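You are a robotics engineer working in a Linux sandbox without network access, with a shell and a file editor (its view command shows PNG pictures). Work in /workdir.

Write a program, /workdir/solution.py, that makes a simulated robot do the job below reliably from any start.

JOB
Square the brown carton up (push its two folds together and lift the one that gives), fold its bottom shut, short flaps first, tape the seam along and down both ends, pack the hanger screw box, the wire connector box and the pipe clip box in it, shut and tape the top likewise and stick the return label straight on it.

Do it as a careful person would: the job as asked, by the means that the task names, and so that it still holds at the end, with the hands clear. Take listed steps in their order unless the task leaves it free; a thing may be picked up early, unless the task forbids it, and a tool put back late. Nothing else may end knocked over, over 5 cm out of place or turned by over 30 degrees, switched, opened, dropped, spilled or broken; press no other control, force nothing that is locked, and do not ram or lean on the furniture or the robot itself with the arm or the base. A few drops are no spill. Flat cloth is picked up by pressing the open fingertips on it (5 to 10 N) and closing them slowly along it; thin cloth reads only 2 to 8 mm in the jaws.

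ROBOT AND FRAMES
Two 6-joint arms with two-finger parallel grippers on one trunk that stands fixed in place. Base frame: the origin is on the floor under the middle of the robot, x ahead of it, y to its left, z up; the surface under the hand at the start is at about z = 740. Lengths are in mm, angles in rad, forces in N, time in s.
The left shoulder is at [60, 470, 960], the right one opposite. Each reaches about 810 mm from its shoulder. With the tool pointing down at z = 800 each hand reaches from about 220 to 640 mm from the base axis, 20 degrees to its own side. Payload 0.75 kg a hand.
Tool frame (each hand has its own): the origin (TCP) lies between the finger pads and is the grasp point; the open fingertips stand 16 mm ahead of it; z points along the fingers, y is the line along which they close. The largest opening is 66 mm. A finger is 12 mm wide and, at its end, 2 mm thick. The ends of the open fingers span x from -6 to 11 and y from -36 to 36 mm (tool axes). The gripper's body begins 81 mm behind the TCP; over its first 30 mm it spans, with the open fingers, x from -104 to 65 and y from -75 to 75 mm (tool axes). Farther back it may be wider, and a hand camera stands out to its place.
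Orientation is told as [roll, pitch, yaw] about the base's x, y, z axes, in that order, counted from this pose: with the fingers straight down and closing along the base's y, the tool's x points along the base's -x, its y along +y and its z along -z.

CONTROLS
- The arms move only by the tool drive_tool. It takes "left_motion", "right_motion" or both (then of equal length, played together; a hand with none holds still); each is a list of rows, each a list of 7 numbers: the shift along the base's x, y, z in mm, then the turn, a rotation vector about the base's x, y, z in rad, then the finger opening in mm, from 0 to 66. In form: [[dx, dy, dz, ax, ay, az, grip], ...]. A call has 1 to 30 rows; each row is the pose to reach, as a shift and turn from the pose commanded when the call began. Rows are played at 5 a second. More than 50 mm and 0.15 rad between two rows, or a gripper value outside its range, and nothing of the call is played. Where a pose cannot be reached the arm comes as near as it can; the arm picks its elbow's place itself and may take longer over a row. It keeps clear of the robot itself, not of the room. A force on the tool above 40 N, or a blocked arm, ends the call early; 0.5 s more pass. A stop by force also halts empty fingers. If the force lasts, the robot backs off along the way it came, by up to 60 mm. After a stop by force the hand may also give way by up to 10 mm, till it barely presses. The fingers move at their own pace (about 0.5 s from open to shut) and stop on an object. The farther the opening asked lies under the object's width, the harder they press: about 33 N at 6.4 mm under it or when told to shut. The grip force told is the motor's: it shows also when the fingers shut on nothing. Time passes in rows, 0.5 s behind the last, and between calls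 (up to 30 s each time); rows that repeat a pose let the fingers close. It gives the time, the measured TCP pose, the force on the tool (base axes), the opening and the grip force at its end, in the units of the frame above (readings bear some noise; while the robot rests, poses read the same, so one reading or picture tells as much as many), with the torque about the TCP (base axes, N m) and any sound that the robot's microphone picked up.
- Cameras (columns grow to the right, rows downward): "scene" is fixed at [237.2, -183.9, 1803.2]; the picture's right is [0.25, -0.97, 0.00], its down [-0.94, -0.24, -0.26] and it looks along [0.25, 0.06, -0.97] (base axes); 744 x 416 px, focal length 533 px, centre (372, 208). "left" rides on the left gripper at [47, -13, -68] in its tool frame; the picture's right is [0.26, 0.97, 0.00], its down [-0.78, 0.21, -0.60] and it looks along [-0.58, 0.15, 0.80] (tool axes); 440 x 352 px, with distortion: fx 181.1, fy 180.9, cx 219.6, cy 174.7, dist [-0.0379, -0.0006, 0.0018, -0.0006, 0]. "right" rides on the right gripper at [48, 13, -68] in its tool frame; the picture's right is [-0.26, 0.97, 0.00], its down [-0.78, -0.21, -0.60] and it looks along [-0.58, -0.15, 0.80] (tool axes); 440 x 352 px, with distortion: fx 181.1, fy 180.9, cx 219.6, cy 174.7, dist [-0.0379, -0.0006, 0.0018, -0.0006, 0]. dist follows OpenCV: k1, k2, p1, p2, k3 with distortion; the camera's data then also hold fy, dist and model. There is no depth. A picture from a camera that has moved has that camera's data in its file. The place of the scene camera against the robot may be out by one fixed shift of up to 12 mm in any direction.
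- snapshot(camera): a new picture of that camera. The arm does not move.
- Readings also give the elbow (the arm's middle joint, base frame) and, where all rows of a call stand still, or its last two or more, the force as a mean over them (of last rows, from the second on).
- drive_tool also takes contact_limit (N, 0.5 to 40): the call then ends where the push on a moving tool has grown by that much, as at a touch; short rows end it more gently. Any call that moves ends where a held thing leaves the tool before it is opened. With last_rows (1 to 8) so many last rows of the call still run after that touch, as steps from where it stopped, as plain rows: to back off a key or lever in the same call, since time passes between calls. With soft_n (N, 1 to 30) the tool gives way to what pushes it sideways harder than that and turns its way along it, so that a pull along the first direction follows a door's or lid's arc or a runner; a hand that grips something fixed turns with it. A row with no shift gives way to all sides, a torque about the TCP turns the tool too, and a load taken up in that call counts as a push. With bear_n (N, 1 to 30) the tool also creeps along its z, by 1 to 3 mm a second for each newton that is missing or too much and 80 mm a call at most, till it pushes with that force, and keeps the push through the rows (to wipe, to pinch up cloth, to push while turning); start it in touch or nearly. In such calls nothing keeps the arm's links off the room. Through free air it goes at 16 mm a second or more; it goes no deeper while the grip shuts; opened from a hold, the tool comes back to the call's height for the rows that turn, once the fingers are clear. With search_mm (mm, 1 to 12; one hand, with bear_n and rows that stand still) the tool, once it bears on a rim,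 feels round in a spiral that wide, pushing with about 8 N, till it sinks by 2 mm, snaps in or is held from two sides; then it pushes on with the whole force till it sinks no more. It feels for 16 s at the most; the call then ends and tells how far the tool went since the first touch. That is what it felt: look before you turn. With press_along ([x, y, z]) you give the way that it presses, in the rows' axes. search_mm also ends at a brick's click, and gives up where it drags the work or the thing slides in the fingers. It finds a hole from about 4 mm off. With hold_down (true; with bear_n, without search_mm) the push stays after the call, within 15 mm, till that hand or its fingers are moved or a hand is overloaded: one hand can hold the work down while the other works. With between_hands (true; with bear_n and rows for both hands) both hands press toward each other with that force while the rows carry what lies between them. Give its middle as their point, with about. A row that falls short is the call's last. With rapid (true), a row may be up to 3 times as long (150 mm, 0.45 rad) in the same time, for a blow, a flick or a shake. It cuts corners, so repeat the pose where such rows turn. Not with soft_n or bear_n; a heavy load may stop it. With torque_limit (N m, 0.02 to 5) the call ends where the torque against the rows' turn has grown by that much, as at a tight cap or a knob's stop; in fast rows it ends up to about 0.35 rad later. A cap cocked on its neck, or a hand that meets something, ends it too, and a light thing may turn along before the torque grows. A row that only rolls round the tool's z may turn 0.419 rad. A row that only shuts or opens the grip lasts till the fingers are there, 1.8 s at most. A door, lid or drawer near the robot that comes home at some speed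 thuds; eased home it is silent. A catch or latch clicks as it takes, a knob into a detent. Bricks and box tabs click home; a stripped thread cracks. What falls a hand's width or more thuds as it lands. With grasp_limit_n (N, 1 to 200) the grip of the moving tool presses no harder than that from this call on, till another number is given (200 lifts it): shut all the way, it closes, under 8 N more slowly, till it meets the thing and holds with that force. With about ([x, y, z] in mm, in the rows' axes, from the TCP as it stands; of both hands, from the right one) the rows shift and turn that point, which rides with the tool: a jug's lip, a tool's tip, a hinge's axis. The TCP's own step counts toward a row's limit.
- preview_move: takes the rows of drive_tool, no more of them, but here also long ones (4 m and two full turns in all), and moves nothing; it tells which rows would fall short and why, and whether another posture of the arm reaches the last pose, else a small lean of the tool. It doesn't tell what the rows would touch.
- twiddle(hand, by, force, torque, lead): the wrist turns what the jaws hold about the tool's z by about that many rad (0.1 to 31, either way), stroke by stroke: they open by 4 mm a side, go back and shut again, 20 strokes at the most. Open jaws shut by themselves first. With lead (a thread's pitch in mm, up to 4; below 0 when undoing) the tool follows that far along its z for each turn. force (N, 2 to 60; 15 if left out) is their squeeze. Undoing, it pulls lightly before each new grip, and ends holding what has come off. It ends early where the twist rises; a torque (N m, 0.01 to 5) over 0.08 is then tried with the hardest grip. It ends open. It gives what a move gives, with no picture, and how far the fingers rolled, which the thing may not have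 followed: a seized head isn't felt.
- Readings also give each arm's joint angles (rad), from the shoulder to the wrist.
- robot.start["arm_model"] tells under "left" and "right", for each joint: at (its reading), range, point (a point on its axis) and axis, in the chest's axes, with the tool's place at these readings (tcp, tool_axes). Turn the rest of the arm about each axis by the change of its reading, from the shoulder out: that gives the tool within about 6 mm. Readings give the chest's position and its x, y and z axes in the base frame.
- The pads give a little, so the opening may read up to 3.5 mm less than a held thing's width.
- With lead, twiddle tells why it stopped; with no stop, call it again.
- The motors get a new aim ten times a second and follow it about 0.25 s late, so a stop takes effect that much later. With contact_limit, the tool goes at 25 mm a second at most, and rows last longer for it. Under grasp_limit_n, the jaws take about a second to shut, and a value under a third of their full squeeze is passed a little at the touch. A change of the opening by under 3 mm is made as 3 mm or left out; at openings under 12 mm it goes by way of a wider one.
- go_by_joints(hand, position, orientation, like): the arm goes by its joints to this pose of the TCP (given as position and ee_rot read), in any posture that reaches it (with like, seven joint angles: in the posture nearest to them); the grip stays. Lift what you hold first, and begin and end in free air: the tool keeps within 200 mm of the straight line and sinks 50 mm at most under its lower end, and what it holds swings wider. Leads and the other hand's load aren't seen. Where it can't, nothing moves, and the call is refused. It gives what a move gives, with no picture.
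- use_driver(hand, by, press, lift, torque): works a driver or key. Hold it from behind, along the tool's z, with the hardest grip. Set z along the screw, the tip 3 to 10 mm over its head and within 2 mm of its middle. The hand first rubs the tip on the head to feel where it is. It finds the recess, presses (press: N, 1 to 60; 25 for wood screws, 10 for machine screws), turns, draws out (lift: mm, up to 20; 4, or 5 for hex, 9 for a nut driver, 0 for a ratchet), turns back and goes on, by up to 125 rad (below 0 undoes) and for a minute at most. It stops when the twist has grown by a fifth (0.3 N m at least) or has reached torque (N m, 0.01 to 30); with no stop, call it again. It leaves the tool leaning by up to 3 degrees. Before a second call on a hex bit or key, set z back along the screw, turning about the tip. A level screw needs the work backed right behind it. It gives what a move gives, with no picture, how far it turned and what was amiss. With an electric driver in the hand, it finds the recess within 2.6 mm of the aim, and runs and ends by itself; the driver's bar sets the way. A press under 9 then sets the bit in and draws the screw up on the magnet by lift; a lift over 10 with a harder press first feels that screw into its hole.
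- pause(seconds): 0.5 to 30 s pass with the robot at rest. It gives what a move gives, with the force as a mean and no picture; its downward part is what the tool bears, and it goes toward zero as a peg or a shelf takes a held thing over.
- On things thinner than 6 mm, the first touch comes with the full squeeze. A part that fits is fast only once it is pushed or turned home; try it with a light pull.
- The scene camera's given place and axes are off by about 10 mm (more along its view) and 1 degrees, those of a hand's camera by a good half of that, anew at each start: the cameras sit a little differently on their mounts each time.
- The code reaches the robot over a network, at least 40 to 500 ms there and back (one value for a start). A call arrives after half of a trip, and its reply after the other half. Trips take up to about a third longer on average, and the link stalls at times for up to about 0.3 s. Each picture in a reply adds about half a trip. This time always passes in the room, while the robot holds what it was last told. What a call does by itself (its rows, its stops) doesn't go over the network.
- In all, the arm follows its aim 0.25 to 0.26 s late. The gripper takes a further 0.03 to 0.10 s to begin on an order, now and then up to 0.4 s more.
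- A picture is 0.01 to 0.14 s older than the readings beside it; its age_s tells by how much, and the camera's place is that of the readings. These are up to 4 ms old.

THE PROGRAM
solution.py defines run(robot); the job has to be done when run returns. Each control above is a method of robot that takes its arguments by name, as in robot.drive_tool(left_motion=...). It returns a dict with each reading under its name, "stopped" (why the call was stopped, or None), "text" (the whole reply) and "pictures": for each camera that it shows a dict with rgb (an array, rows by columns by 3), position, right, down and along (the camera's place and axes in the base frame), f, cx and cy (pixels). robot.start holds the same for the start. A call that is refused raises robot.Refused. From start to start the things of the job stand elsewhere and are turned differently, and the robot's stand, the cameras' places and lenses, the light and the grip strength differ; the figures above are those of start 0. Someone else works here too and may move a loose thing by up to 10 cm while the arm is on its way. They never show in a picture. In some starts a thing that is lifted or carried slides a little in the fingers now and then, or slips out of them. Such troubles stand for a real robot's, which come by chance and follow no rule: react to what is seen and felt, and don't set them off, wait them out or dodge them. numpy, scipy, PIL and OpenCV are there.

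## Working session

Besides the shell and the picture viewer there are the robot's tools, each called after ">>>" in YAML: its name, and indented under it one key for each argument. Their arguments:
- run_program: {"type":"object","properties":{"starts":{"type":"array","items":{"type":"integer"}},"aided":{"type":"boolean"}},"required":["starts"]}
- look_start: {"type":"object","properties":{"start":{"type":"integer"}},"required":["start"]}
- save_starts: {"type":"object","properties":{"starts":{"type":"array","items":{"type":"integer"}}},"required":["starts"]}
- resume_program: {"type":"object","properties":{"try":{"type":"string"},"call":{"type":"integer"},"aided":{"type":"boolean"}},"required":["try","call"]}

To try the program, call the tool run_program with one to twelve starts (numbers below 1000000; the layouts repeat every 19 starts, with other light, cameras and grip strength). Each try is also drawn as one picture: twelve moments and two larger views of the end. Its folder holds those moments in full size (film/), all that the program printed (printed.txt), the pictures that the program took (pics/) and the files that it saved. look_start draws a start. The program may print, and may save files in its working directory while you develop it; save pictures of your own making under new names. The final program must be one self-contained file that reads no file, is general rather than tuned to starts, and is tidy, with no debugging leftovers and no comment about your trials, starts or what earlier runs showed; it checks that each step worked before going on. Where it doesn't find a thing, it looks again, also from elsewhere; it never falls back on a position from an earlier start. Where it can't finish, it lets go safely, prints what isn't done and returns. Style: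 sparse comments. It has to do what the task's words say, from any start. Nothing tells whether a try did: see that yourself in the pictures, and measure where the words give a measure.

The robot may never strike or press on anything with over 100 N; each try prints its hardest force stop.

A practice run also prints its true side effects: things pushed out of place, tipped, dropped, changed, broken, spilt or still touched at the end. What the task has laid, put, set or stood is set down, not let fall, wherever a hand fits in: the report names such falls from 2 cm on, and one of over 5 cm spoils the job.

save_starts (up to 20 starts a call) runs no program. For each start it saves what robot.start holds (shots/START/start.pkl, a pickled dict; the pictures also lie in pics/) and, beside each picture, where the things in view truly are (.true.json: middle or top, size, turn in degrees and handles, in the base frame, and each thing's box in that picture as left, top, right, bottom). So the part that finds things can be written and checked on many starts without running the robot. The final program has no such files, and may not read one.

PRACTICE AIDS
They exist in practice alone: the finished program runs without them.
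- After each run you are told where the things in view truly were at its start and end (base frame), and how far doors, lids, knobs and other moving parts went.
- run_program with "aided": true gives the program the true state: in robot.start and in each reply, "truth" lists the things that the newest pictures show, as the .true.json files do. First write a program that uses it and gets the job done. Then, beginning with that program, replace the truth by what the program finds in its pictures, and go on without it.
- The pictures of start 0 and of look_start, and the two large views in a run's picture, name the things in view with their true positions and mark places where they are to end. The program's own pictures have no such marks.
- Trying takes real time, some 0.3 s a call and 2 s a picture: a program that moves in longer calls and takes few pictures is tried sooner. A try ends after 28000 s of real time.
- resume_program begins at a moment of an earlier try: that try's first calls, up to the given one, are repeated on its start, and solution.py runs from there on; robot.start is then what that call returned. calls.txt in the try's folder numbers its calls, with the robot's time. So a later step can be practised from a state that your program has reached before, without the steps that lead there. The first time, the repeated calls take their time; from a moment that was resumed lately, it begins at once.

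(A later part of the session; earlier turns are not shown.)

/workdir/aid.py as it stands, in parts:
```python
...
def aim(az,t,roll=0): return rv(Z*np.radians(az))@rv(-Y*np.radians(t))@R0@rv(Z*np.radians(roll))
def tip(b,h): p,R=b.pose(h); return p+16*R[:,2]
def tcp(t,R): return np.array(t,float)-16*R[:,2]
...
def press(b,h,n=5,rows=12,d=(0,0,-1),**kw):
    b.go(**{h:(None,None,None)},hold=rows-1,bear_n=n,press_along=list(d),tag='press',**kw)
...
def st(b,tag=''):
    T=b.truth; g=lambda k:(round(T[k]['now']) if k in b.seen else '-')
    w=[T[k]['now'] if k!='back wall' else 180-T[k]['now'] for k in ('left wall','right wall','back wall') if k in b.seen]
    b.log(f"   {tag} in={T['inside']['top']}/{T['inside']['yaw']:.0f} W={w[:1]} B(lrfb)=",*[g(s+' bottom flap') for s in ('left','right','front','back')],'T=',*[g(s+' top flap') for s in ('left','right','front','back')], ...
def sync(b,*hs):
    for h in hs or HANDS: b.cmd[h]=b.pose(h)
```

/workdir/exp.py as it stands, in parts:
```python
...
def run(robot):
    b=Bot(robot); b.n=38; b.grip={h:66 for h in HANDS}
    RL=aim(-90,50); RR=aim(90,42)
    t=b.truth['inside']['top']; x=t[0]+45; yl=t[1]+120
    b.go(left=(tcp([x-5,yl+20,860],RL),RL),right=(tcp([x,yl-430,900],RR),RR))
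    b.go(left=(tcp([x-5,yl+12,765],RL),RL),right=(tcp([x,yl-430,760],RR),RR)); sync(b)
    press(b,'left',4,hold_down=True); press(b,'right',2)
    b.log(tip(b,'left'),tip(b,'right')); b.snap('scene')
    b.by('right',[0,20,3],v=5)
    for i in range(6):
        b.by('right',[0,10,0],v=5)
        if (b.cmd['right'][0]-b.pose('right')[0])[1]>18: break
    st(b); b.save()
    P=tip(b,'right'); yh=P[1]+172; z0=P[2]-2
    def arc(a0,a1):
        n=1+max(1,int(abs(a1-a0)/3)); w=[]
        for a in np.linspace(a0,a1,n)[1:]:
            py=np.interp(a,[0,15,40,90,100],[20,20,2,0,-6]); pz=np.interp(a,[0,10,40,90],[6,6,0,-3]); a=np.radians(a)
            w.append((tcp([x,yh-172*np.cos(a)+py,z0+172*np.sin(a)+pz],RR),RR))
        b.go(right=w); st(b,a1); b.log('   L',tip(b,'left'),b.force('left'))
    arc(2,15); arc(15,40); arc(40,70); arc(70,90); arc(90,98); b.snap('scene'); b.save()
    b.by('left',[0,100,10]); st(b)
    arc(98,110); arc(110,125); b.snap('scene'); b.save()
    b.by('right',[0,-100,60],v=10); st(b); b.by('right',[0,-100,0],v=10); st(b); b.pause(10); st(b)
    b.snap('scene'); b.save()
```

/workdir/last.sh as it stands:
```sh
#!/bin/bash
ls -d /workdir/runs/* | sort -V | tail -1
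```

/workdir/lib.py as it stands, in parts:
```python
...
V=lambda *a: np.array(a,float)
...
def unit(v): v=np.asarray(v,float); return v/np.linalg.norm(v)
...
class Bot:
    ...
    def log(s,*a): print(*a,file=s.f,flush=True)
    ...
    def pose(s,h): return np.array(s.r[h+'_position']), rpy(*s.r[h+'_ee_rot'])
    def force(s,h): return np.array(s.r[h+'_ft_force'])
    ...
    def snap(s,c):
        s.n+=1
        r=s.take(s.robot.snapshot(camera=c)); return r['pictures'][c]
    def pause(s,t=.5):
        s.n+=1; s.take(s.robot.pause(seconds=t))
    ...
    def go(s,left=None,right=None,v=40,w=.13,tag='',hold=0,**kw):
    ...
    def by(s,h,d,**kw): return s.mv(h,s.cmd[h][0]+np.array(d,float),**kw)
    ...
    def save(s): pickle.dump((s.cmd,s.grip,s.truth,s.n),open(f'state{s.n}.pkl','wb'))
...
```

>>> resume_program:
  try: "009_start5"
  call: 38
  aided: true

```text
start 5: the program ran to its end; ended at 114 s after 26 calls; force stops 0; side effects: none; picture: runs/014_start5/film.png
truly, at the start (base frame, mm): hanger screw box middle [398.0, 162.0, 760.0], turned 84.0 degrees; brown carton inside top [475.0, -165.0, 828.0], turned -90.0 degrees; wire connector box middle [503.0, 227.0, 760.0], turned -74.0 degrees; pipe clip box middle [512.0, 92.0, 758.0], turned 139.0 degrees; return label middle [620.0, 80.0, 815.0], turned -90.0 degrees; brown carton left bottom flap middle [430.0, -130.0, 749.0], turned to 0.0 degrees (shut 90.0, open 0.0); brown carton front bottom flap middle [426.0, -165.0, 742.0], turned to 0.0 degrees (shut 90.0, open 0.0); brown carton left wall middle [520.0, -130.0, 749.0], turned to 2.0 degrees (shut 90.0, open 0.0); brown carton back bottom flap middle [426.0, -335.0, 752.0], turned to 0.0 degrees (shut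 90.0, open 0.0); brown carton back wall middle [520.0, -335.0, 752.0], turned to 178.0 degrees (shut 90.0, open 0.0); brown carton left top flap middle [610.0, -130.0, 749.0], turned to 0.0 degrees (shut 90.0, open 0.0); brown carton front top flap middle [614.0, -165.0, 742.0], turned to 0.0 degrees (shut 90.0, open 0.0); label feeder middle [646.0, 80.0, 777.0], turned -90.0 degrees; brown carton back top flap middle [614.0, -335.0, 752.0], turned to 0.0 degrees (shut 90.0, open 0.0)
truly, at the end (base frame, mm): hanger screw box middle [400.0, 419.0, 760.0], turned 0.0 degrees; brown carton inside top [366.0, -122.0, 828.0], turned -90.0 degrees; wire connector box middle [527.0, 419.0, 760.0], turned 0.0 degrees; pipe clip box middle [638.0, 399.0, 758.0], turned 179.0 degrees; return label middle [620.0, 80.0, 815.0], turned -90.0 degrees; brown carton back wall middle [410.0, -292.0, 752.0], turned to 178.0 degrees (shut 90.0, open 0.0); brown carton left wall middle [411.0, -87.0, 749.0], turned to 2.0 degrees (shut 90.0, open 0.0); brown carton left bottom flap middle [321.0, -87.0, 749.0], turned to 0.0 degrees (shut 90.0, open 0.0); brown carton back top flap middle [504.0, -292.0, 752.0], turned to 0.0 degrees (shut 90.0, open 0.0); brown carton back bottom flap middle [316.0, -292.0, 752.0], turned to 0.0 degrees (shut 90.0, open 0.0); brown carton left top flap middle [500.0, -87.0, 749.0], turned to 0.0 degrees (shut 90.0, open 0.0); label feeder middle [646.0, 80.0, 777.0], turned -90.0 degrees; brown carton front bottom flap middle [317.0, -122.0, 742.0], turned to 0.0 degrees (shut 90.0, open 0.0); brown carton front top flap middle [504.0, -122.0, 742.0], turned to 0.0 degrees (shut 90.0, open 0.0); red tape gun middle [544.0, -596.0, 769.0], turned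 10.0 degrees
truly, parts that move: brown carton left bottom flap turns from 90 (shut) to 0 (open) degrees: 0 at the start, 0 to 0 on the way, 0 at the end; brown carton front bottom flap turns from 90 (shut) to 0 (open) degrees: 0 at the start, 0 to 0 on the way, 0 at the end; brown carton left wall turns from 90 (shut) to 0 (open) degrees: 2 at the start, 2 to 2 on the way, 2 at the end; brown carton back bottom flap turns from 90 (shut) to 0 (open) degrees: 0 at the start, 0 to 0 on the way, 0 at the end; brown carton back wall turns from 90 (shut) to 0 (open) degrees: 178 at the start, 178 to 178 on the way, 178 at the end; brown carton left top flap turns from 90 (shut) to 0 (open) degrees: 0 at the start, 0 to 0 on the way, 0 at the end; brown carton front top flap turns from 90 (shut) to 0 (open) degrees: 0 at the start, 0 to 0 on the way, 0 at the end; brown carton back top flap turns from 90 (shut) to 0 (open) degrees: 0 at the start, 0 to 0 on the way, 0 at the end
```

```bash
cd /workdir; cut -c1-130 $(./last.sh)/log.txt | grep -v "stopped in" | tail -n +8
```

```text
#44  R p [ 412 -417  775] e [ 0.05 -0.76  1.55] lag [3 1 5] F [ 7 -3 -4] g 66.0 0
#45  R p [ 412 -406  774] e [ 0.06 -0.76  1.55] lag [4 0 7] F [ 8 -2 -6] g 66.0 0
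#46  R p [ 412 -396  773] e [ 0.06 -0.76  1.55] lag [3 0 8] F [ 8 -3 -5] g 66.0 0
#47  R p [ 412 -386  772] e [ 0.07 -0.76  1.55] lag [3 0 8] F [ 8 -2 -6] g 66.0 0
#48  R p [ 411 -376  772] e [ 0.07 -0.76  1.55] lag [4 1 8] F [ 9 -3 -8] g 66.0 0
#49  R p [ 412 -366  772] e [ 0.06 -0.76  1.55] lag [4 0 8] F [10 -2 -8] g 66.0 0
#50  R p [ 412 -357  773] e [ 0.06 -0.76  1.55] lag [4 1 8] F [ 9 -1 -7] g 66.0 0
    in=[366.0, -122.0, 828.0]/-90 W=[2.0] B(lrfb)= 0 - 0 0 T= 0 - 0 0 bw [410.0, -412.0, 750.0]
#51  R p [ 410 -332  811] e [ 0.03 -0.73  1.54] lag [1 2 9] F [ 7  0 -8] g 66.0 0
   15 in=[366.0, -122.0, 828.0]/-90 W=[2.0] B(lrfb)= 0 - 0 0 T= 0 - 0 0 bw [410.0, -412.0, 750.0]
   L [411.12  11.33 754.43] [-4.3  5.4  9. ]
#52  R p [ 404 -316  869] e [ 0.05 -0.73  1.53] lag [ 7  2 12] F [ 0  1 -7] g 66.0 0
   40 in=[366.0, -122.0, 828.0]/-90 W=[2.0] B(lrfb)= 0 - 0 0 T= 0 - 0 0 bw [410.0, -412.0, 750.0]
   L [411.12  11.23 754.43] [-3.6  6.7  9.7]
#53  R p [ 406 -245  916] e [ 0.06 -0.72  1.53] lag [ 6  3 15] F [ 1 -1 -5] g 66.0 0
   70 in=[366.0, -122.0, 828.0]/-90 W=[2.0] B(lrfb)= 0 - 0 0 T= 0 - 0 0 bw [410.0, -412.0, 750.0]
   L [411.12  11.23 754.43] [-4.   6.1  9.6]
#54  R p [ 407 -188  935] e [ 0.02 -0.73  1.55] lag [4 3 5] F [-9 -6  0] g 66.0 0
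   90 in=[366.0, -122.0, 828.0]/-90 W=[2.0] B(lrfb)= 0 - 0 0 T= 0 - 0 0 bw [410.0, -412.0, 750.0]
   L [411.22  11.13 754.43] [-3.3  5.3  9.3]
#55  R p [ 407 -169  932] e [ 0.02 -0.72  1.55] lag [4 3 6] F [-9 -6  1] g 66.0 0
   98 in=[366.0, -122.0, 828.0]/-90 W=[2.0] B(lrfb)= 0 - 0 0 T= 0 - 0 0 bw [410.0, -412.0, 750.0]
   L [411.22  11.13 754.43] [-4.1  5.9  9.5]
#57  L p [410 123 764] e [-0.04 -0.9  -1.54] lag [-2  3 10] F [ 8 -4 -8] g 66.0 0
    in=[366.0, -122.0, 828.0]/-90 W=[2.0] B(lrfb)= 0 - 0 0 T= 0 - 0 0 bw [410.0, -412.0, 750.0]
#58  R p [ 408 -136  923] e [ 0.02 -0.72  1.56] lag [4 4 6] F [-9 -5  1] g 66.0 0
   110 in=[366.0, -122.0, 828.0]/-90 W=[2.0] B(lrfb)= 0 - 0 0 T= 0 - 0 0 bw [410.0, -412.0, 750.0]
   L [408.26 110.84 754.39] [ 7.  -4.4 -6.9]
#59  R p [408 -97 902] e [ 0.02 -0.72  1.56] lag [3 5 7] F [-8 -7  2] g 66.0 0
   125 in=[366.0, -122.0, 828.0]/-90 W=[2.0] B(lrfb)= 0 - 0 0 T= 0 - 0 0 bw [410.0, -412.0, 750.0]
   L [407.93 111.04 754.39] [ 6.2 -4.2 -6.9]
#61  R p [ 412 -190  958] e [ 0.03 -0.72  1.54] lag [-1 -2 10] F [11  4 -3] g 66.0 0
    in=[366.0, -122.0, 828.0]/-90 W=[2.0] B(lrfb)= 0 - 0 0 T= 0 - 0 0 bw [410.0, -412.0, 750.0]
#62  R p [ 412 -290  960] e [ 0.03 -0.73  1.54] lag [-1 -1  9] F [12  2 -3] g 66.0 0
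    in=[366.0, -122.0, 828.0]/-90 W=[2.0] B(lrfb)= 0 - 0 0 T= 0 - 0 0 bw [410.0, -412.0, 750.0]
    in=[366.0, -122.0, 828.0]/-90 W=[2.0] B(lrfb)= 0 - 0 0 T= 0 - 0 0 bw [410.0, -412.0, 750.0]
```

```bash
cd /workdir; cat >> aid.py <<'E'
def touch(b,h,n=4,d=(0,0,-1),tries=5,**kw):
    for i in range(tries):
        p=b.pose(h)[0]; press(b,h,n,10,d,**kw)
        if (b.pose(h)[0]-p)@unit(d)<2: return True
    return False
E
sed -i "s/press(b,'left',4,hold_down=True); press(b,'right',2)/touch(b,'left',4,hold_down=True); touch(b,'right',4)/; s/b.by('right',\[0,20,3\],v=5)/b.by('right',[0,20,4],v=5)/" exp.py
sed -i "s/    arc(2,15); arc(15,40)/    arc(2,15)\n    if b.truth['left wall']['now']<5: return\n    arc(15,40)/" exp.py
```

```text
(no output)
```

>>> resume_program:
  try: "009_start5"
  call: 38
  aided: true

```text
start 5: the program ran to its end; ended at 89 s after 12 calls; force stops 0; side effects: none; picture: runs/015_start5/film.png
truly, at the start (base frame, mm): hanger screw box middle [398.0, 162.0, 760.0], turned 84.0 degrees; brown carton inside top [475.0, -165.0, 828.0], turned -90.0 degrees; wire connector box middle [503.0, 227.0, 760.0], turned -74.0 degrees; pipe clip box middle [512.0, 92.0, 758.0], turned 139.0 degrees; return label middle [620.0, 80.0, 815.0], turned -90.0 degrees; brown carton left bottom flap middle [430.0, -130.0, 749.0], turned to 0.0 degrees (shut 90.0, open 0.0); brown carton front bottom flap middle [426.0, -165.0, 742.0], turned to 0.0 degrees (shut 90.0, open 0.0); brown carton left wall middle [520.0, -130.0, 749.0], turned to 2.0 degrees (shut 90.0, open 0.0); brown carton back bottom flap middle [426.0, -335.0, 752.0], turned to 0.0 degrees (shut 90.0, open 0.0); brown carton back wall middle [520.0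, -335.0, 752.0], turned to 178.0 degrees (shut 90.0, open 0.0); brown carton left top flap middle [610.0, -130.0, 749.0], turned to 0.0 degrees (shut 90.0, open 0.0); brown carton front top flap middle [614.0, -165.0, 742.0], turned to 0.0 degrees (shut 90.0, open 0.0); label feeder middle [646.0, 80.0, 777.0], turned -90.0 degrees; brown carton back top flap middle [614.0, -335.0, 752.0], turned to 0.0 degrees (shut 90.0, open 0.0)
truly, at the end (base frame, mm): hanger screw box middle [400.0, 419.0, 760.0], turned 0.0 degrees; brown carton inside top [363.0, -107.0, 828.0], turned -91.0 degrees; wire connector box middle [527.0, 419.0, 760.0], turned 0.0 degrees; pipe clip box middle [638.0, 399.0, 758.0], turned 179.0 degrees; return label middle [620.0, 80.0, 815.0], turned -90.0 degrees; brown carton right wall middle [405.0, -313.0, 745.0], turned to 2.0 degrees (shut 90.0, open 0.0); brown carton left wall middle [407.0, -73.0, 749.0], turned to 2.0 degrees (shut 90.0, open 0.0); brown carton back wall middle [406.0, -278.0, 752.0], turned to 178.0 degrees (shut 90.0, open 0.0); brown carton right top flap middle [495.0, -314.0, 745.0], turned to -0.1 degrees (shut 90.0, open 0.0); brown carton left bottom flap middle [318.0, -72.0, 749.0], turned to 0.0 degrees (shut 90.0, open 0.0); brown carton right bottom flap middle [315.0, -312.0, 745.0], turned to -0.1 degrees (shut 90.0, open 0.0); brown carton left top flap middle [497.0, -74.0, 749.0], turned to 0.0 degrees (shut 90.0, open 0.0); brown carton back top flap middle [499.0, -279.0, 752.0], turned to 0.1 degrees (shut 90.0, open 0.0); brown carton back bottom flap middle [312.0, -277.0, 751.0], turned to 0.1 degrees (shut 90.0, open 0.0); brown carton front bottom flap middle [313.0, -107.0, 742.0], turned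 to 0.0 degrees (shut 90.0, open 0.0); brown carton front top flap middle [501.0, -109.0, 742.0], turned to -0.0 degrees (shut 90.0, open 0.0)
truly, parts that move: brown carton left bottom flap turns from 90 (shut) to 0 (open) degrees: 0 at the start, 0 to 0 on the way, 0 at the end; brown carton front bottom flap turns from 90 (shut) to 0 (open) degrees: 0 at the start, 0 to 0 on the way, 0 at the end; brown carton left wall turns from 90 (shut) to 0 (open) degrees: 2 at the start, 2 to 2 on the way, 2 at the end; brown carton back bottom flap turns from 90 (shut) to 0 (open) degrees: 0 at the start, 0 to 0.1 on the way, 0.1 at the end; brown carton back wall turns from 90 (shut) to 0 (open) degrees: 178 at the start, 178 to 178 on the way, 178 at the end; brown carton left top flap turns from 90 (shut) to 0 (open) degrees: 0 at the start, 0 to 0 on the way, 0 at the end; brown carton front top flap turns from 90 (shut) to 0 (open) degrees: 0 at the start, 0 to 0 on the way, -0 at the end; brown carton back top flap turns from 90 (shut) to 0 (open) degrees: 0 at the start, 0 to 0.1 on the way, 0.1 at the end
```

```bash
cd /workdir; cut -c1-130 $(./last.sh)/log.txt | grep -v "stopped in" | tail -n +5
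```

```text
#41 press L p [409  25 764] e [-0.02 -0.91 -1.56] lag [-1  1  0] F [-8  8  8] g 65.8 0
#42 press L p [410  25 764] e [-0.02 -0.91 -1.56] lag [-2  1  0] F [-7  8  9] g 66.0 0
#43 press R p [ 411 -434  770] e [ 0.05 -0.76  1.55] lag [ 4 -1  0] F [-5  1  5] g 66.0 0
#44 press R p [ 410 -434  755] e [ 0.04 -0.76  1.57] lag [ 5 -1  0] F [-12   2  13] g 65.2 0
#45 press R p [ 410 -434  755] e [ 0.04 -0.76  1.57] lag [ 5 -1  0] F [-6  0  8] g 65.2 0
[410.3   11.44 754.42] [ 409.13 -423.15  743.05]
#47  R p [ 414 -423  755] e [ 0.05 -0.76  1.54] lag [0 7 3] F [ 7 -3 -3] g 66.0 0
#48  R p [ 414 -416  755] e [ 0.05 -0.76  1.54] lag [ 1 10  4] F [ 6 -7  1] g 65.6 0
#49  R p [ 416 -414  755] e [ 0.04 -0.75  1.53] lag [-2 18  4] F [  6 -13   2] g 65.6 0
    in=[361.0, -108.0, 828.0]/-91 W=[2.0] B(lrfb)= 0 - 0 0 T= 0 - 0 0 bw [402.0, -398.0, 750.0]
#50  R p [ 410 -390  795] e [ 0.02 -0.74  1.55] lag [1 2 8] F [ 8 -1 -7] g 66.0 0
   15 in=[363.0, -107.0, 828.0]/-91 W=[2.0] B(lrfb)= 0 - 0 0 T= 0 - 0 0 bw [405.0, -398.0, 750.0]
   L [412.33  12.72 754.25] [-4.3  5.1  9.2]
```

```bash
cd /workdir; cat > exp.py <<'E'
from aid import *
def run(robot):
    b=Bot(robot); b.n=47; sync(b); x=412
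    RL=aim(-90,50); RR=aim(90,42); b.snap('scene')
    touch(b,'right',12,d=(0,1,0)); st(b)
    z0=tip(b,'right')[2]
    for i in range(3):
        b.by('right',[0,0,20],v=2,bear_n=12,press_along=[0,1,0]); st(b)
    if b.truth['left wall']['now']<5: return
    b.save()
    P=tip(b,'right'); a=np.arcsin((P[2]-z0+4)/172); yh=P[1]+172*np.cos(a); z0-=4
    b.cmd['right']=(b.pose('right')[0]+V(0,22,8),RR)
    def arc(a0,a1):
        n=1+max(1,int(abs(a1-a0)/3)); w=[]
        for a in np.linspace(a0,a1,n)[1:]:
            py=np.interp(a,[20,45,90,100],[22,2,0,-6]); pz=np.interp(a,[20,45,90],[8,2,-2]); a=np.radians(a)
            w.append((tcp([x,yh-172*np.cos(a)+py,z0+172*np.sin(a)+pz],RR),RR))
        b.go(right=w); st(b,a1); b.log('   L',tip(b,'left'),b.force('left'))
    arc(np.degrees(a),40); arc(40,70); arc(70,90); arc(90,98); b.snap('scene'); b.save()
    b.by('left',[0,100,10]); st(b)
    arc(98,110); arc(110,125); b.snap('scene'); b.save()
    b.by('right',[0,-100,60],v=10); st(b); b.by('right',[0,-100,0],v=10); st(b); b.pause(10); st(b)
    b.snap('scene'); b.save()
E
```

```text
(no output)
```

>>> resume_program:
  try: "015_start5"
  call: 47
  aided: true

```text
start 5: the program ran to its end; ended at 99 s after 6 calls; force stops 0; side effects: rt carton right is still touched; rt carton back is still touched; rt carton left is still touched; picture: runs/016_start5/film.png
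truly, at the start (base frame, mm): hanger screw box middle [398.0, 162.0, 760.0], turned 84.0 degrees; brown carton inside top [475.0, -165.0, 828.0], turned -90.0 degrees; wire connector box middle [503.0, 227.0, 760.0], turned -74.0 degrees; pipe clip box middle [512.0, 92.0, 758.0], turned 139.0 degrees; return label middle [620.0, 80.0, 815.0], turned -90.0 degrees; brown carton left bottom flap middle [430.0, -130.0, 749.0], turned to 0.0 degrees (shut 90.0, open 0.0); brown carton front bottom flap middle [426.0, -165.0, 742.0], turned to 0.0 degrees (shut 90.0, open 0.0); brown carton left wall middle [520.0, -130.0, 749.0], turned to 2.0 degrees (shut 90.0, open 0.0); brown carton back bottom flap middle [426.0, -335.0, 752.0], turned to 0.0 degrees (shut 90.0, open 0.0); brown carton back wall middle [520.0, -335.0, 752.0], turned to 178.0 degrees (shut 90.0, open 0.0); brown carton left top flap middle [610.0, -130.0, 749.0], turned to 0.0 degrees (shut 90.0, open 0.0); brown carton front top flap middle [614.0, -165.0, 742.0], turned to 0.0 degrees (shut 90.0, open 0.0); label feeder middle [646.0, 80.0, 777.0], turned -90.0 degrees; brown carton back top flap middle [614.0, -335.0, 752.0], turned to 0.0 degrees (shut 90.0, open 0.0)
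truly, at the end (base frame, mm): hanger screw box middle [400.0, 419.0, 760.0], turned 0.0 degrees; brown carton inside top [366.0, -92.0, 843.0], turned -90.0 degrees; wire connector box middle [527.0, 419.0, 760.0], turned 0.0 degrees; pipe clip box middle [638.0, 399.0, 758.0], turned 179.0 degrees; return label middle [620.0, 80.0, 815.0], turned -90.0 degrees; brown carton left wall middle [411.0, -68.0, 760.0], turned to 2.1 degrees (shut 90.0, open 0.0); brown carton right wall middle [409.0, -307.0, 787.0], turned to 2.0 degrees (shut 90.0, open 0.0); brown carton right top flap middle [499.0, -307.0, 787.0], turned to -0.0 degrees (shut 90.0, open 0.0); brown carton left bottom flap middle [321.0, -67.0, 760.0], turned to 0.0 degrees (shut 90.0, open 0.0); brown carton left top flap middle [501.0, -69.0, 760.0], turned to 0.0 degrees (shut 90.0, open 0.0); brown carton back wall middle [410.0, -271.0, 790.0], turned to 178.0 degrees (shut 90.0, open 0.0); brown carton right bottom flap middle [319.0, -306.0, 787.0], turned to -0.0 degrees (shut 90.0, open 0.0); brown carton back top flap middle [503.0, -271.0, 790.0], turned to 0.0 degrees (shut 90.0, open 0.0); brown carton front bottom flap middle [317.0, -103.0, 757.0], turned to 0.0 degrees (shut 90.0, open 0.0); brown carton front top flap middle [505.0, -104.0, 757.0], turned to 0.0 degrees (shut 90.0, open 0.0); brown carton back bottom flap middle [316.0, -270.0, 790.0], turned to 0.0 degrees (shut 90.0, open 0.0)
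truly, parts that move: brown carton left bottom flap turns from 90 (shut) to 0 (open) degrees: 0 at the start, 0 to 0 on the way, 0 at the end; brown carton front bottom flap turns from 90 (shut) to 0 (open) degrees: 0 at the start, 0 to 0 on the way, 0 at the end; brown carton left wall turns from 90 (shut) to 0 (open) degrees: 2 at the start, 2 to 2.1 on the way, 2.1 at the end; brown carton back bottom flap turns from 90 (shut) to 0 (open) degrees: 0 at the start, 0 to 0 on the way, 0 at the end; brown carton back wall turns from 90 (shut) to 0 (open) degrees: 178 at the start, 178 to 178 on the way, 178 at the end; brown carton left top flap turns from 90 (shut) to 0 (open) degrees: 0 at the start, 0 to 0 on the way, 0 at the end; brown carton front top flap turns from 90 (shut) to 0 (open) degrees: 0 at the start, 0 to 0 on the way, 0 at the end; brown carton back top flap turns from 90 (shut) to 0 (open) degrees: 0 at the start, 0 to 0 on the way, 0 at the end
```

```bash
cd /workdir; cut -c1-130 $(./last.sh)/log.txt | grep -v "stopped in"
```

```text
#49 press R p [ 417 -414  755] e [ 0.03 -0.75  1.54] lag [-2  0  0] F [  6 -13   0] g 65.6 0
#50 press R p [ 417 -413  755] e [ 0.02 -0.75  1.54] lag [-2  0  0] F [  5 -14   1] g 65.6 0
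    in=[361.0, -108.0, 828.0]/-91 W=[2.0] B(lrfb)= 0 - 0 0 T= 0 - 0 0 bw [401.0, -398.0, 750.0]
#51  R p [ 418 -410  769] e [ 0.02 -0.74  1.54] lag [-3  0  6] F [  8 -14  -9] g 66.0 0
    in=[364.0, -103.0, 832.0]/-91 W=[2.0] B(lrfb)= 0 - 0 0 T= 0 - 0 0 bw [406.0, -395.0, 763.0]
#52  R p [ 418 -408  790] e [ 0.02 -0.74  1.54] lag [-4  0  5] F [  8 -13  -7] g 66.0 0
    in=[366.0, -97.0, 838.0]/-90 W=[2.1] B(lrfb)= 0 - 0 0 T= 0 - 0 0 bw [409.0, -393.0, 783.0]
#53  R p [ 419 -405  810] e [ 0.02 -0.74  1.53] lag [-5  0  5] F [  7 -14  -7] g 66.0 0
    in=[366.0, -92.0, 843.0]/-90 W=[2.1] B(lrfb)= 0 - 0 0 T= 0 - 0 0 bw [409.0, -390.0, 803.0]
```

```bash
cd /workdir; ls; cat lib.py; cat aid.py; cat exp.py
```

```text
__pycache__
aid.py
exp.py
fitk.py
last.sh
lib.py
lk.py
mont.py
pics
runs
shots
solution.py
start0
tr.py
v
import numpy as np, json, pickle, cv2, os
from scipy.spatial.transform import Rotation as Rot
np.set_printoptions(precision=2, suppress=True, linewidth=200)
R0=np.diag([-1.,1,-1]); HANDS=('left','right')
V=lambda *a: np.array(a,float)
X,Y,Z=np.eye(3)
def unit(v): v=np.asarray(v,float); return v/np.linalg.norm(v)
def rv(a): return Rot.from_rotvec(np.array(a,float)).as_matrix()
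def rlog(R): return Rot.from_matrix(R).as_rotvec()
def rpy(r,p,y): return Rot.from_euler('xyz',[r,p,y]).as_matrix()@R0
def erot(R): return Rot.from_matrix(R@R0).as_euler('xyz')
def frame(z,x=None,y=None):
    z=unit(z)
    if y is None:
        x=unit(x-z*np.dot(x,z)); y=np.cross(z,x)
    else:
        y=unit(y-z*np.dot(y,z)); x=np.cross(y,z)
    return np.stack([x,y,z],1)
def hd(a): return V(np.cos(a),np.sin(a),0)
LIM=np.array([[-3.054,3.054],[-1.815,1.2217],[.035,3.1067],[-3.054,3.054],[-1.8326,2.199],[-3.054,3.054]])
LU=np.hypot(300,60); AU=np.arctan2(60,300)
MIR=np.diag([1.,-1,1])
def ik(h,p,R,flip=False):
    if h=='left': p=MIR@p; R=MIR@R@MIR
    w=p-199.7*R[:,2]-V(60,-470,960)
    q1=np.arctan2(w[1],w[0]); r=np.hypot(w[0],w[1]); d=np.hypot(r,w[2])
    if d>LU+300-.01: return None
    a=np.arctan2(r,w[2])
    u=a-np.arccos((d*d+LU*LU-9e4)/(2*d*LU)); f=a+np.arccos((d*d+9e4-LU*LU)/(600*d))
    q2=u-AU; q3=f-q2
    M=(rv(Z*q1)@rv(Y*f)).T@R
    q5=np.arccos(np.clip(M[2,2],-1,1)); q4=np.arctan2(M[1,2],M[0,2]); q6=np.arctan2(M[2,1],-M[2,0])
    q=V(q1,q2,q3,q4,q5,q6)
    if flip: q[3]-=np.pi*np.sign(q4); q[4]=-q5; q[5]-=np.pi*np.sign(q6)
    return q
def margin(h,p,R):
    q=ik(h,p,R)
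    return -9 if q is None else float(np.min(np.minimum(q-LIM[:,0],LIM[:,1]-q)))
class Bot:
    def __init__(s,robot):
        s.robot=robot; s.r=robot.start; s.f=open('log.txt','a'); s.truth={}; s.n=0
        s.take(s.r)
        s.cmd={h:s.pose(h) for h in HANDS}; s.grip={h:66. if s.r[h+'_gripper_force']<3 and s.r[h+'_opening']>60 else (0. if s.r[h+'_gripper_force']>3 else s.r[h+'_opening']) for h in HANDS}
    def log(s,*a): print(*a,file=s.f,flush=True)
    def take(s,r):
        if 'left_position' in r: s.r=r
        if 'truth' in r:
            for t in r['truth']: s.truth[t['name'].replace('brown carton ','')]=t
            s.seen=[t['name'].replace('brown carton ','') for t in r['truth']]
        return r
    def pose(s,h): return np.array(s.r[h+'_position']), rpy(*s.r[h+'_ee_rot'])
    def force(s,h): return np.array(s.r[h+'_ft_force'])
    def q(s,h): return np.array(s.r[h+'_joint angles'])[[0,1,3,4,5,6]]
    KN=('clock','stopped','text','pictures','truth','chest position','chest axes')
    def show(s,tag,hands):
        r=s.r
        for h in hands:
            p,R=s.pose(h)
            s.log(f"#{s.n} {tag} {h[0].upper()} p",p.round().astype(int),'e',np.array(r[h+'_ee_rot']),'lag',(s.cmd[h][0]-p).round().astype(int),'F',s.force(h).round().astype(int),'g',r[h+'_opening'],round(r[h+'_gripper_force']))
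        ex={k:v for k,v in r.items() if k not in s.KN and not k.startswith(('left_','right_')) and 'joints allow' not in k and 'stop' not in k}
        if r['stopped'] or ex: s.log('   !!',(r['stopped'] or '')[:95],ex or '')
    def snap(s,c):
        s.n+=1
        r=s.take(s.robot.snapshot(camera=c)); return r['pictures'][c]
    def pause(s,t=.5):
        s.n+=1; s.take(s.robot.pause(seconds=t))
    def play(s,paths,tag='',**kw):
        n=max(len(v) for v in paths.values())
        paths={h:list(v)+[v[-1]]*(n-len(v)) for h,v in paths.items()}
        for i in range(0,n,30):
            args={}
            for h,v in paths.items():
                p0,Ra=s.cmd[h]
                args[h+'_motion']=[[float(x) for x in (*(p-p0),*rlog(R@Ra.T),g)] for p,R,g in v[i:i+30]]
            s.n+=1
            r=s.take(s.robot.drive_tool(**args,**kw))
            bad=r['stopped'] or any('out of reach' in k for k in r)
            for h,v in paths.items():
                p,R,g=v[i:i+30][-1]
                if r['stopped'] and 'as far along' in r['stopped']:
                    way=np.array([s.cmd[h][0]]+[x[0] for x in v[i:i+30]]); q=s.pose(h)[0]
                    t=np.linspace(0,len(way)-1,20*len(way)); W=np.stack([np.interp(t,range(len(way)),way[:,a]) for a in range(3)],1)
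                    j=np.argmin(np.linalg.norm(W-q,axis=1)); s.cmd[h]=(W[j],v[i+max(0,int(round(t[j]))-1)][1])
                elif bad or 'soft_n' in kw: s.cmd[h]=s.pose(h)
                elif 'bear_n' in kw:
                    d=unit(kw.get('press_along',R[:,2])); s.cmd[h]=(p+d*((s.pose(h)[0]-p)@d),R)
                else: s.cmd[h]=(p,R)
                s.grip[h]=g
            if bad or i+30>=n: s.show(tag,paths)
            if bad: return False
        return True
    def go(s,left=None,right=None,v=40,w=.13,tag='',hold=0,**kw):
        ways={h:(x if isinstance(x,list) else [x]) for h,x in (('left',left),('right',right)) if x is not None}
        m=max(len(x) for x in ways.values())
        cur={h:(*s.cmd[h],s.grip[h]) for h in ways}; out={h:[] for h in ways}
        for k in range(m):
            nxt={}
            for h,x in ways.items():
                t=list(x[k]) if k<len(x) else [None]*3
                t+=[None]*(3-len(t)); nxt[h]=tuple(c if a is None else a for a,c in zip(t,cur[h]))
            n=max(1,*[int(np.ceil(max(np.linalg.norm(nxt[h][0]-cur[h][0])/v,np.linalg.norm(rlog(nxt[h][1]@cur[h][1].T))/w))) for h in ways])
            for h in ways:
                a=rlog(nxt[h][1]@cur[h][1].T)
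                out[h]+=[(cur[h][0]+(nxt[h][0]-cur[h][0])*j/n,rv(a*j/n)@cur[h][1],nxt[h][2]) for j in range(1,n+1)]
            cur=nxt
        for h in out: out[h]+=[out[h][-1]]*hold
        return s.play(out,tag,**kw)
    def mv(s,h,p=None,R=None,g=None,**kw): return s.go(**{h:(None if p is None else np.array(p,float),R,g)},**kw)
    def by(s,h,d,**kw): return s.mv(h,s.cmd[h][0]+np.array(d,float),**kw)
    def jump(s,h,p,R,like=None):
        s.n+=1
        kw={} if like is None else dict(like=[float(x) for x in np.insert(like,2,0)])
        s.take(s.robot.go_by_joints(hand=h,position=[float(x) for x in p],orientation=[float(x) for x in erot(R)],**kw))
        s.cmd[h]=(np.array(p,float),R); s.show('jump',[h])
    def save(s): pickle.dump((s.cmd,s.grip,s.truth,s.n),open(f'state{s.n}.pkl','wb'))
    def load(s,run,n):
        s.cmd,s.grip,s.truth,s.n=pickle.load(open(f'/workdir/runs/{run}/state{n}.pkl','rb'))
    def angles(s,tag=''):
        s.log('   ang',tag,' '.join(f"{''.join(w[0] for w in k.split()[:-1])}{'W' if 'wall' in k else ''}={s.truth[k]['now']:.0f}" for k in sorted(s.seen) if 'now' in s.truth[k]))
def project(c,P):
    d=np.asarray(P,float)-c['position']
    z=d@c['along']; x=(d@c['right'])/z; y=(d@c['down'])/z
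    if 'dist' in c:
        k1,k2,p1,p2,k3=c['dist']; r2=np.minimum(x*x+y*y,5); k=1+k1*r2+k2*r2*r2+k3*r2**3
        x,y=x*k+2*p1*x*y+p2*(r2+2*x*x),y*k+p1*(r2+2*y*y)+2*p2*x*y
    return np.stack([np.where(z>0,c['cx']+c['f']*x,-1e3),np.where(z>0,c['cy']+c.get('fy',c['f'])*y,-1e3)],-1)
def ray(c,uv):
    uv=np.asarray(uv,float)
    n=(uv-[c['cx'],c['cy']])/[c['f'],c.get('fy',c['f'])]
    if 'dist' in c:
        n=cv2.undistortPointsIter(n.reshape(-1,1,2),np.eye(3),np.array(c['dist'],float),None,None,(3,30,1e-9)).reshape(uv.shape)
    return n[...,:1]*c['right']+n[...,1:]*c['down']+c['along']
def onz(c,uv,z):
    d=ray(c,uv); return c['position']+d*((z-c['position'][2])/d[...,2:])
def topview(c,z,x0=100,x1=900,y0=-950,y1=550,mm=2):
    xs=np.arange(x1,x0,-mm); ys=np.arange(y1,y0,-mm)
    P=np.stack([*np.meshgrid(xs,ys,indexing='ij'),np.full((len(xs),len(ys)),z)],-1)
    uv=project(c,P).astype(np.float32)
    return cv2.remap(c['rgb'],uv[...,0],uv[...,1],cv2.INTER_CUBIC)
def loadpic(f):
    c={k:(np.array(v) if isinstance(v,list) else v) for k,v in json.load(open(f[:-4]+'.json')).items()}
    c['rgb']=cv2.imread(f)[...,::-1].copy(); return c
def fk(q):
    """right-arm chain; returns TCP, R, and the joints' (axis, point)"""
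    p=V(60,-470,960); R=np.eye(3); J=[]
    for a,off,k in zip((Z,Y,Y,Z,Y,Z),(V(0,0,0),V(60,0,300),V(0,0,300),V(0,0,0),V(0,0,0),V(0,0,199.7)),q):
        J.append((R@a,p)); R=R@rv(a*k); p=p+R@off
    return p,R,J
def jac(q):
    p,R,J=fk(q); return np.array([[*np.cross(a,p-o)/1000,*a] for a,o in J]).T
from lib import *
SH={'left':V(60,470,960),'right':V(60,-470,960)}
HOME={'left':(V(300,420,1050),rpy(0,0,0)),'right':(V(300,-480,1050),rpy(0,0,0))}
def settle(b,h,p,R=None,n=2,tol=1.5):
    for _ in range(n):
        q,Q=b.pose(h); e=p-q
        if np.linalg.norm(e)<tol: break
        b.mv(h,b.cmd[h][0]+e, None if R is None else R@Q.T@b.cmd[h][1])
def grasp_pose(h,c,yaw):
    best=None
    for k in (0,1):
        for t in np.radians([0,10,-10,20,-20,30,-30]):
          for u in np.radians([0,5,-5,10,-10]):
            R=rv(Z*(yaw+k*np.pi))@rv(Y*t)@rv(X*u)@R0
            m=min(margin(h,c+V(0,0,z),R) for z in (0,80))
            q=ik(h,c,R)
            if m>.15:
                s=abs(t)+3*abs(u)+.1*abs(q[5])
                if best is None or s<best[0]: best=(s,R)
    return best
def move_box(b,h,name,to,toyaw):
    t=b.truth[name]; c=V(*t['centre']); c[2]=768; yaw=np.radians(t['yaw'])
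    s,R=grasp_pose(h,c,yaw)
    b.go(**{h:[(c+V(0,0,80),R,66)]}); b.mv(h,c+V(0,0,35)); settle(b,h,c+V(0,0,35),R)
    b.by(h,[0,0,-35],v=15); b.mv(h,g=0,grasp_limit_n=15,hold=4)
    b.by(h,[0,0,80])
    R2=rv(Z*((toyaw-yaw+np.pi/2)%np.pi-np.pi/2))@R
    b.mv(h,V(*to,850),R2); b.mv(h,V(*to,770),v=15); b.mv(h,g=66,hold=2); b.by(h,[0,0,90])
def aim(az,t,roll=0): return rv(Z*np.radians(az))@rv(-Y*np.radians(t))@R0@rv(Z*np.radians(roll))
def tip(b,h): p,R=b.pose(h); return p+16*R[:,2]
def tcp(t,R): return np.array(t,float)-16*R[:,2]
def cart(b):
    t=b.truth['inside']; b.log('   inside',t['top'],t['yaw'], *[(k,b.truth[k]['centre']) for k in ('brown carton',) if k in b.seen])
def press(b,h,n=5,rows=12,d=(0,0,-1),**kw):
    b.go(**{h:(None,None,None)},hold=rows-1,bear_n=n,press_along=list(d),tag='press',**kw)
CAM={'left':(V(47,-13,-68),np.array([[.26,.97,0],[-.78,.21,-.6],[-.58,.15,.8]]).T),'right':(V(48,13,-68),np.array([[-.26,.97,0],[-.78,-.21,-.6],[-.58,-.15,.8]]).T)}
def campose(h,eye,at,up=Z):
    o,C=CAM[h]; u,_,vt=np.linalg.svd(C); C=u@vt
    R=frame(np.array(at,float)-eye,y=up)@C.T
    return np.array(eye,float)-R@o,R
def st(b,tag=''):
    T=b.truth; g=lambda k:(round(T[k]['now']) if k in b.seen else '-')
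    w=[T[k]['now'] if k!='back wall' else 180-T[k]['now'] for k in ('left wall','right wall','back wall') if k in b.seen]
    b.log(f"   {tag} in={T['inside']['top']}/{T['inside']['yaw']:.0f} W={w[:1]} B(lrfb)=",*[g(s+' bottom flap') for s in ('left','right','front','back')],'T=',*[g(s+' top flap') for s in ('left','right','front','back')], 'bw',T['back wall']['pivot'] if 'back wall' in b.seen else '')
def sync(b,*hs):
    for h in hs or HANDS: b.cmd[h]=b.pose(h)
def touch(b,h,n=4,d=(0,0,-1),tries=5,**kw):
    for i in range(tries):
        p=b.pose(h)[0]; press(b,h,n,10,d,**kw)
        if (b.pose(h)[0]-p)@unit(d)<2: return True
    return False
from aid import *
def run(robot):
    b=Bot(robot); b.n=47; sync(b); x=412
    RL=aim(-90,50); RR=aim(90,42); b.snap('scene')
    touch(b,'right',12,d=(0,1,0)); st(b)
    z0=tip(b,'right')[2]
    for i in range(3):
        b.by('right',[0,0,20],v=2,bear_n=12,press_along=[0,1,0]); st(b)
    if b.truth['left wall']['now']<5: return
    b.save()
    P=tip(b,'right'); a=np.arcsin((P[2]-z0+4)/172); yh=P[1]+172*np.cos(a); z0-=4
    b.cmd['right']=(b.pose('right')[0]+V(0,22,8),RR)
    def arc(a0,a1):
        n=1+max(1,int(abs(a1-a0)/3)); w=[]
        for a in np.linspace(a0,a1,n)[1:]:
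            py=np.interp(a,[20,45,90,100],[22,2,0,-6]); pz=np.interp(a,[20,45,90],[8,2,-2]); a=np.radians(a)
            w.append((tcp([x,yh-172*np.cos(a)+py,z0+172*np.sin(a)+pz],RR),RR))
        b.go(right=w); st(b,a1); b.log('   L',tip(b,'left'),b.force('left'))
    arc(np.degrees(a),40); arc(40,70); arc(70,90); arc(90,98); b.snap('scene'); b.save()
    b.by('left',[0,100,10]); st(b)
    arc(98,110); arc(110,125); b.snap('scene'); b.save()
    b.by('right',[0,-100,60],v=10); st(b); b.by('right',[0,-100,0],v=10); st(b); b.pause(10); st(b)
    b.snap('scene'); b.save()
```

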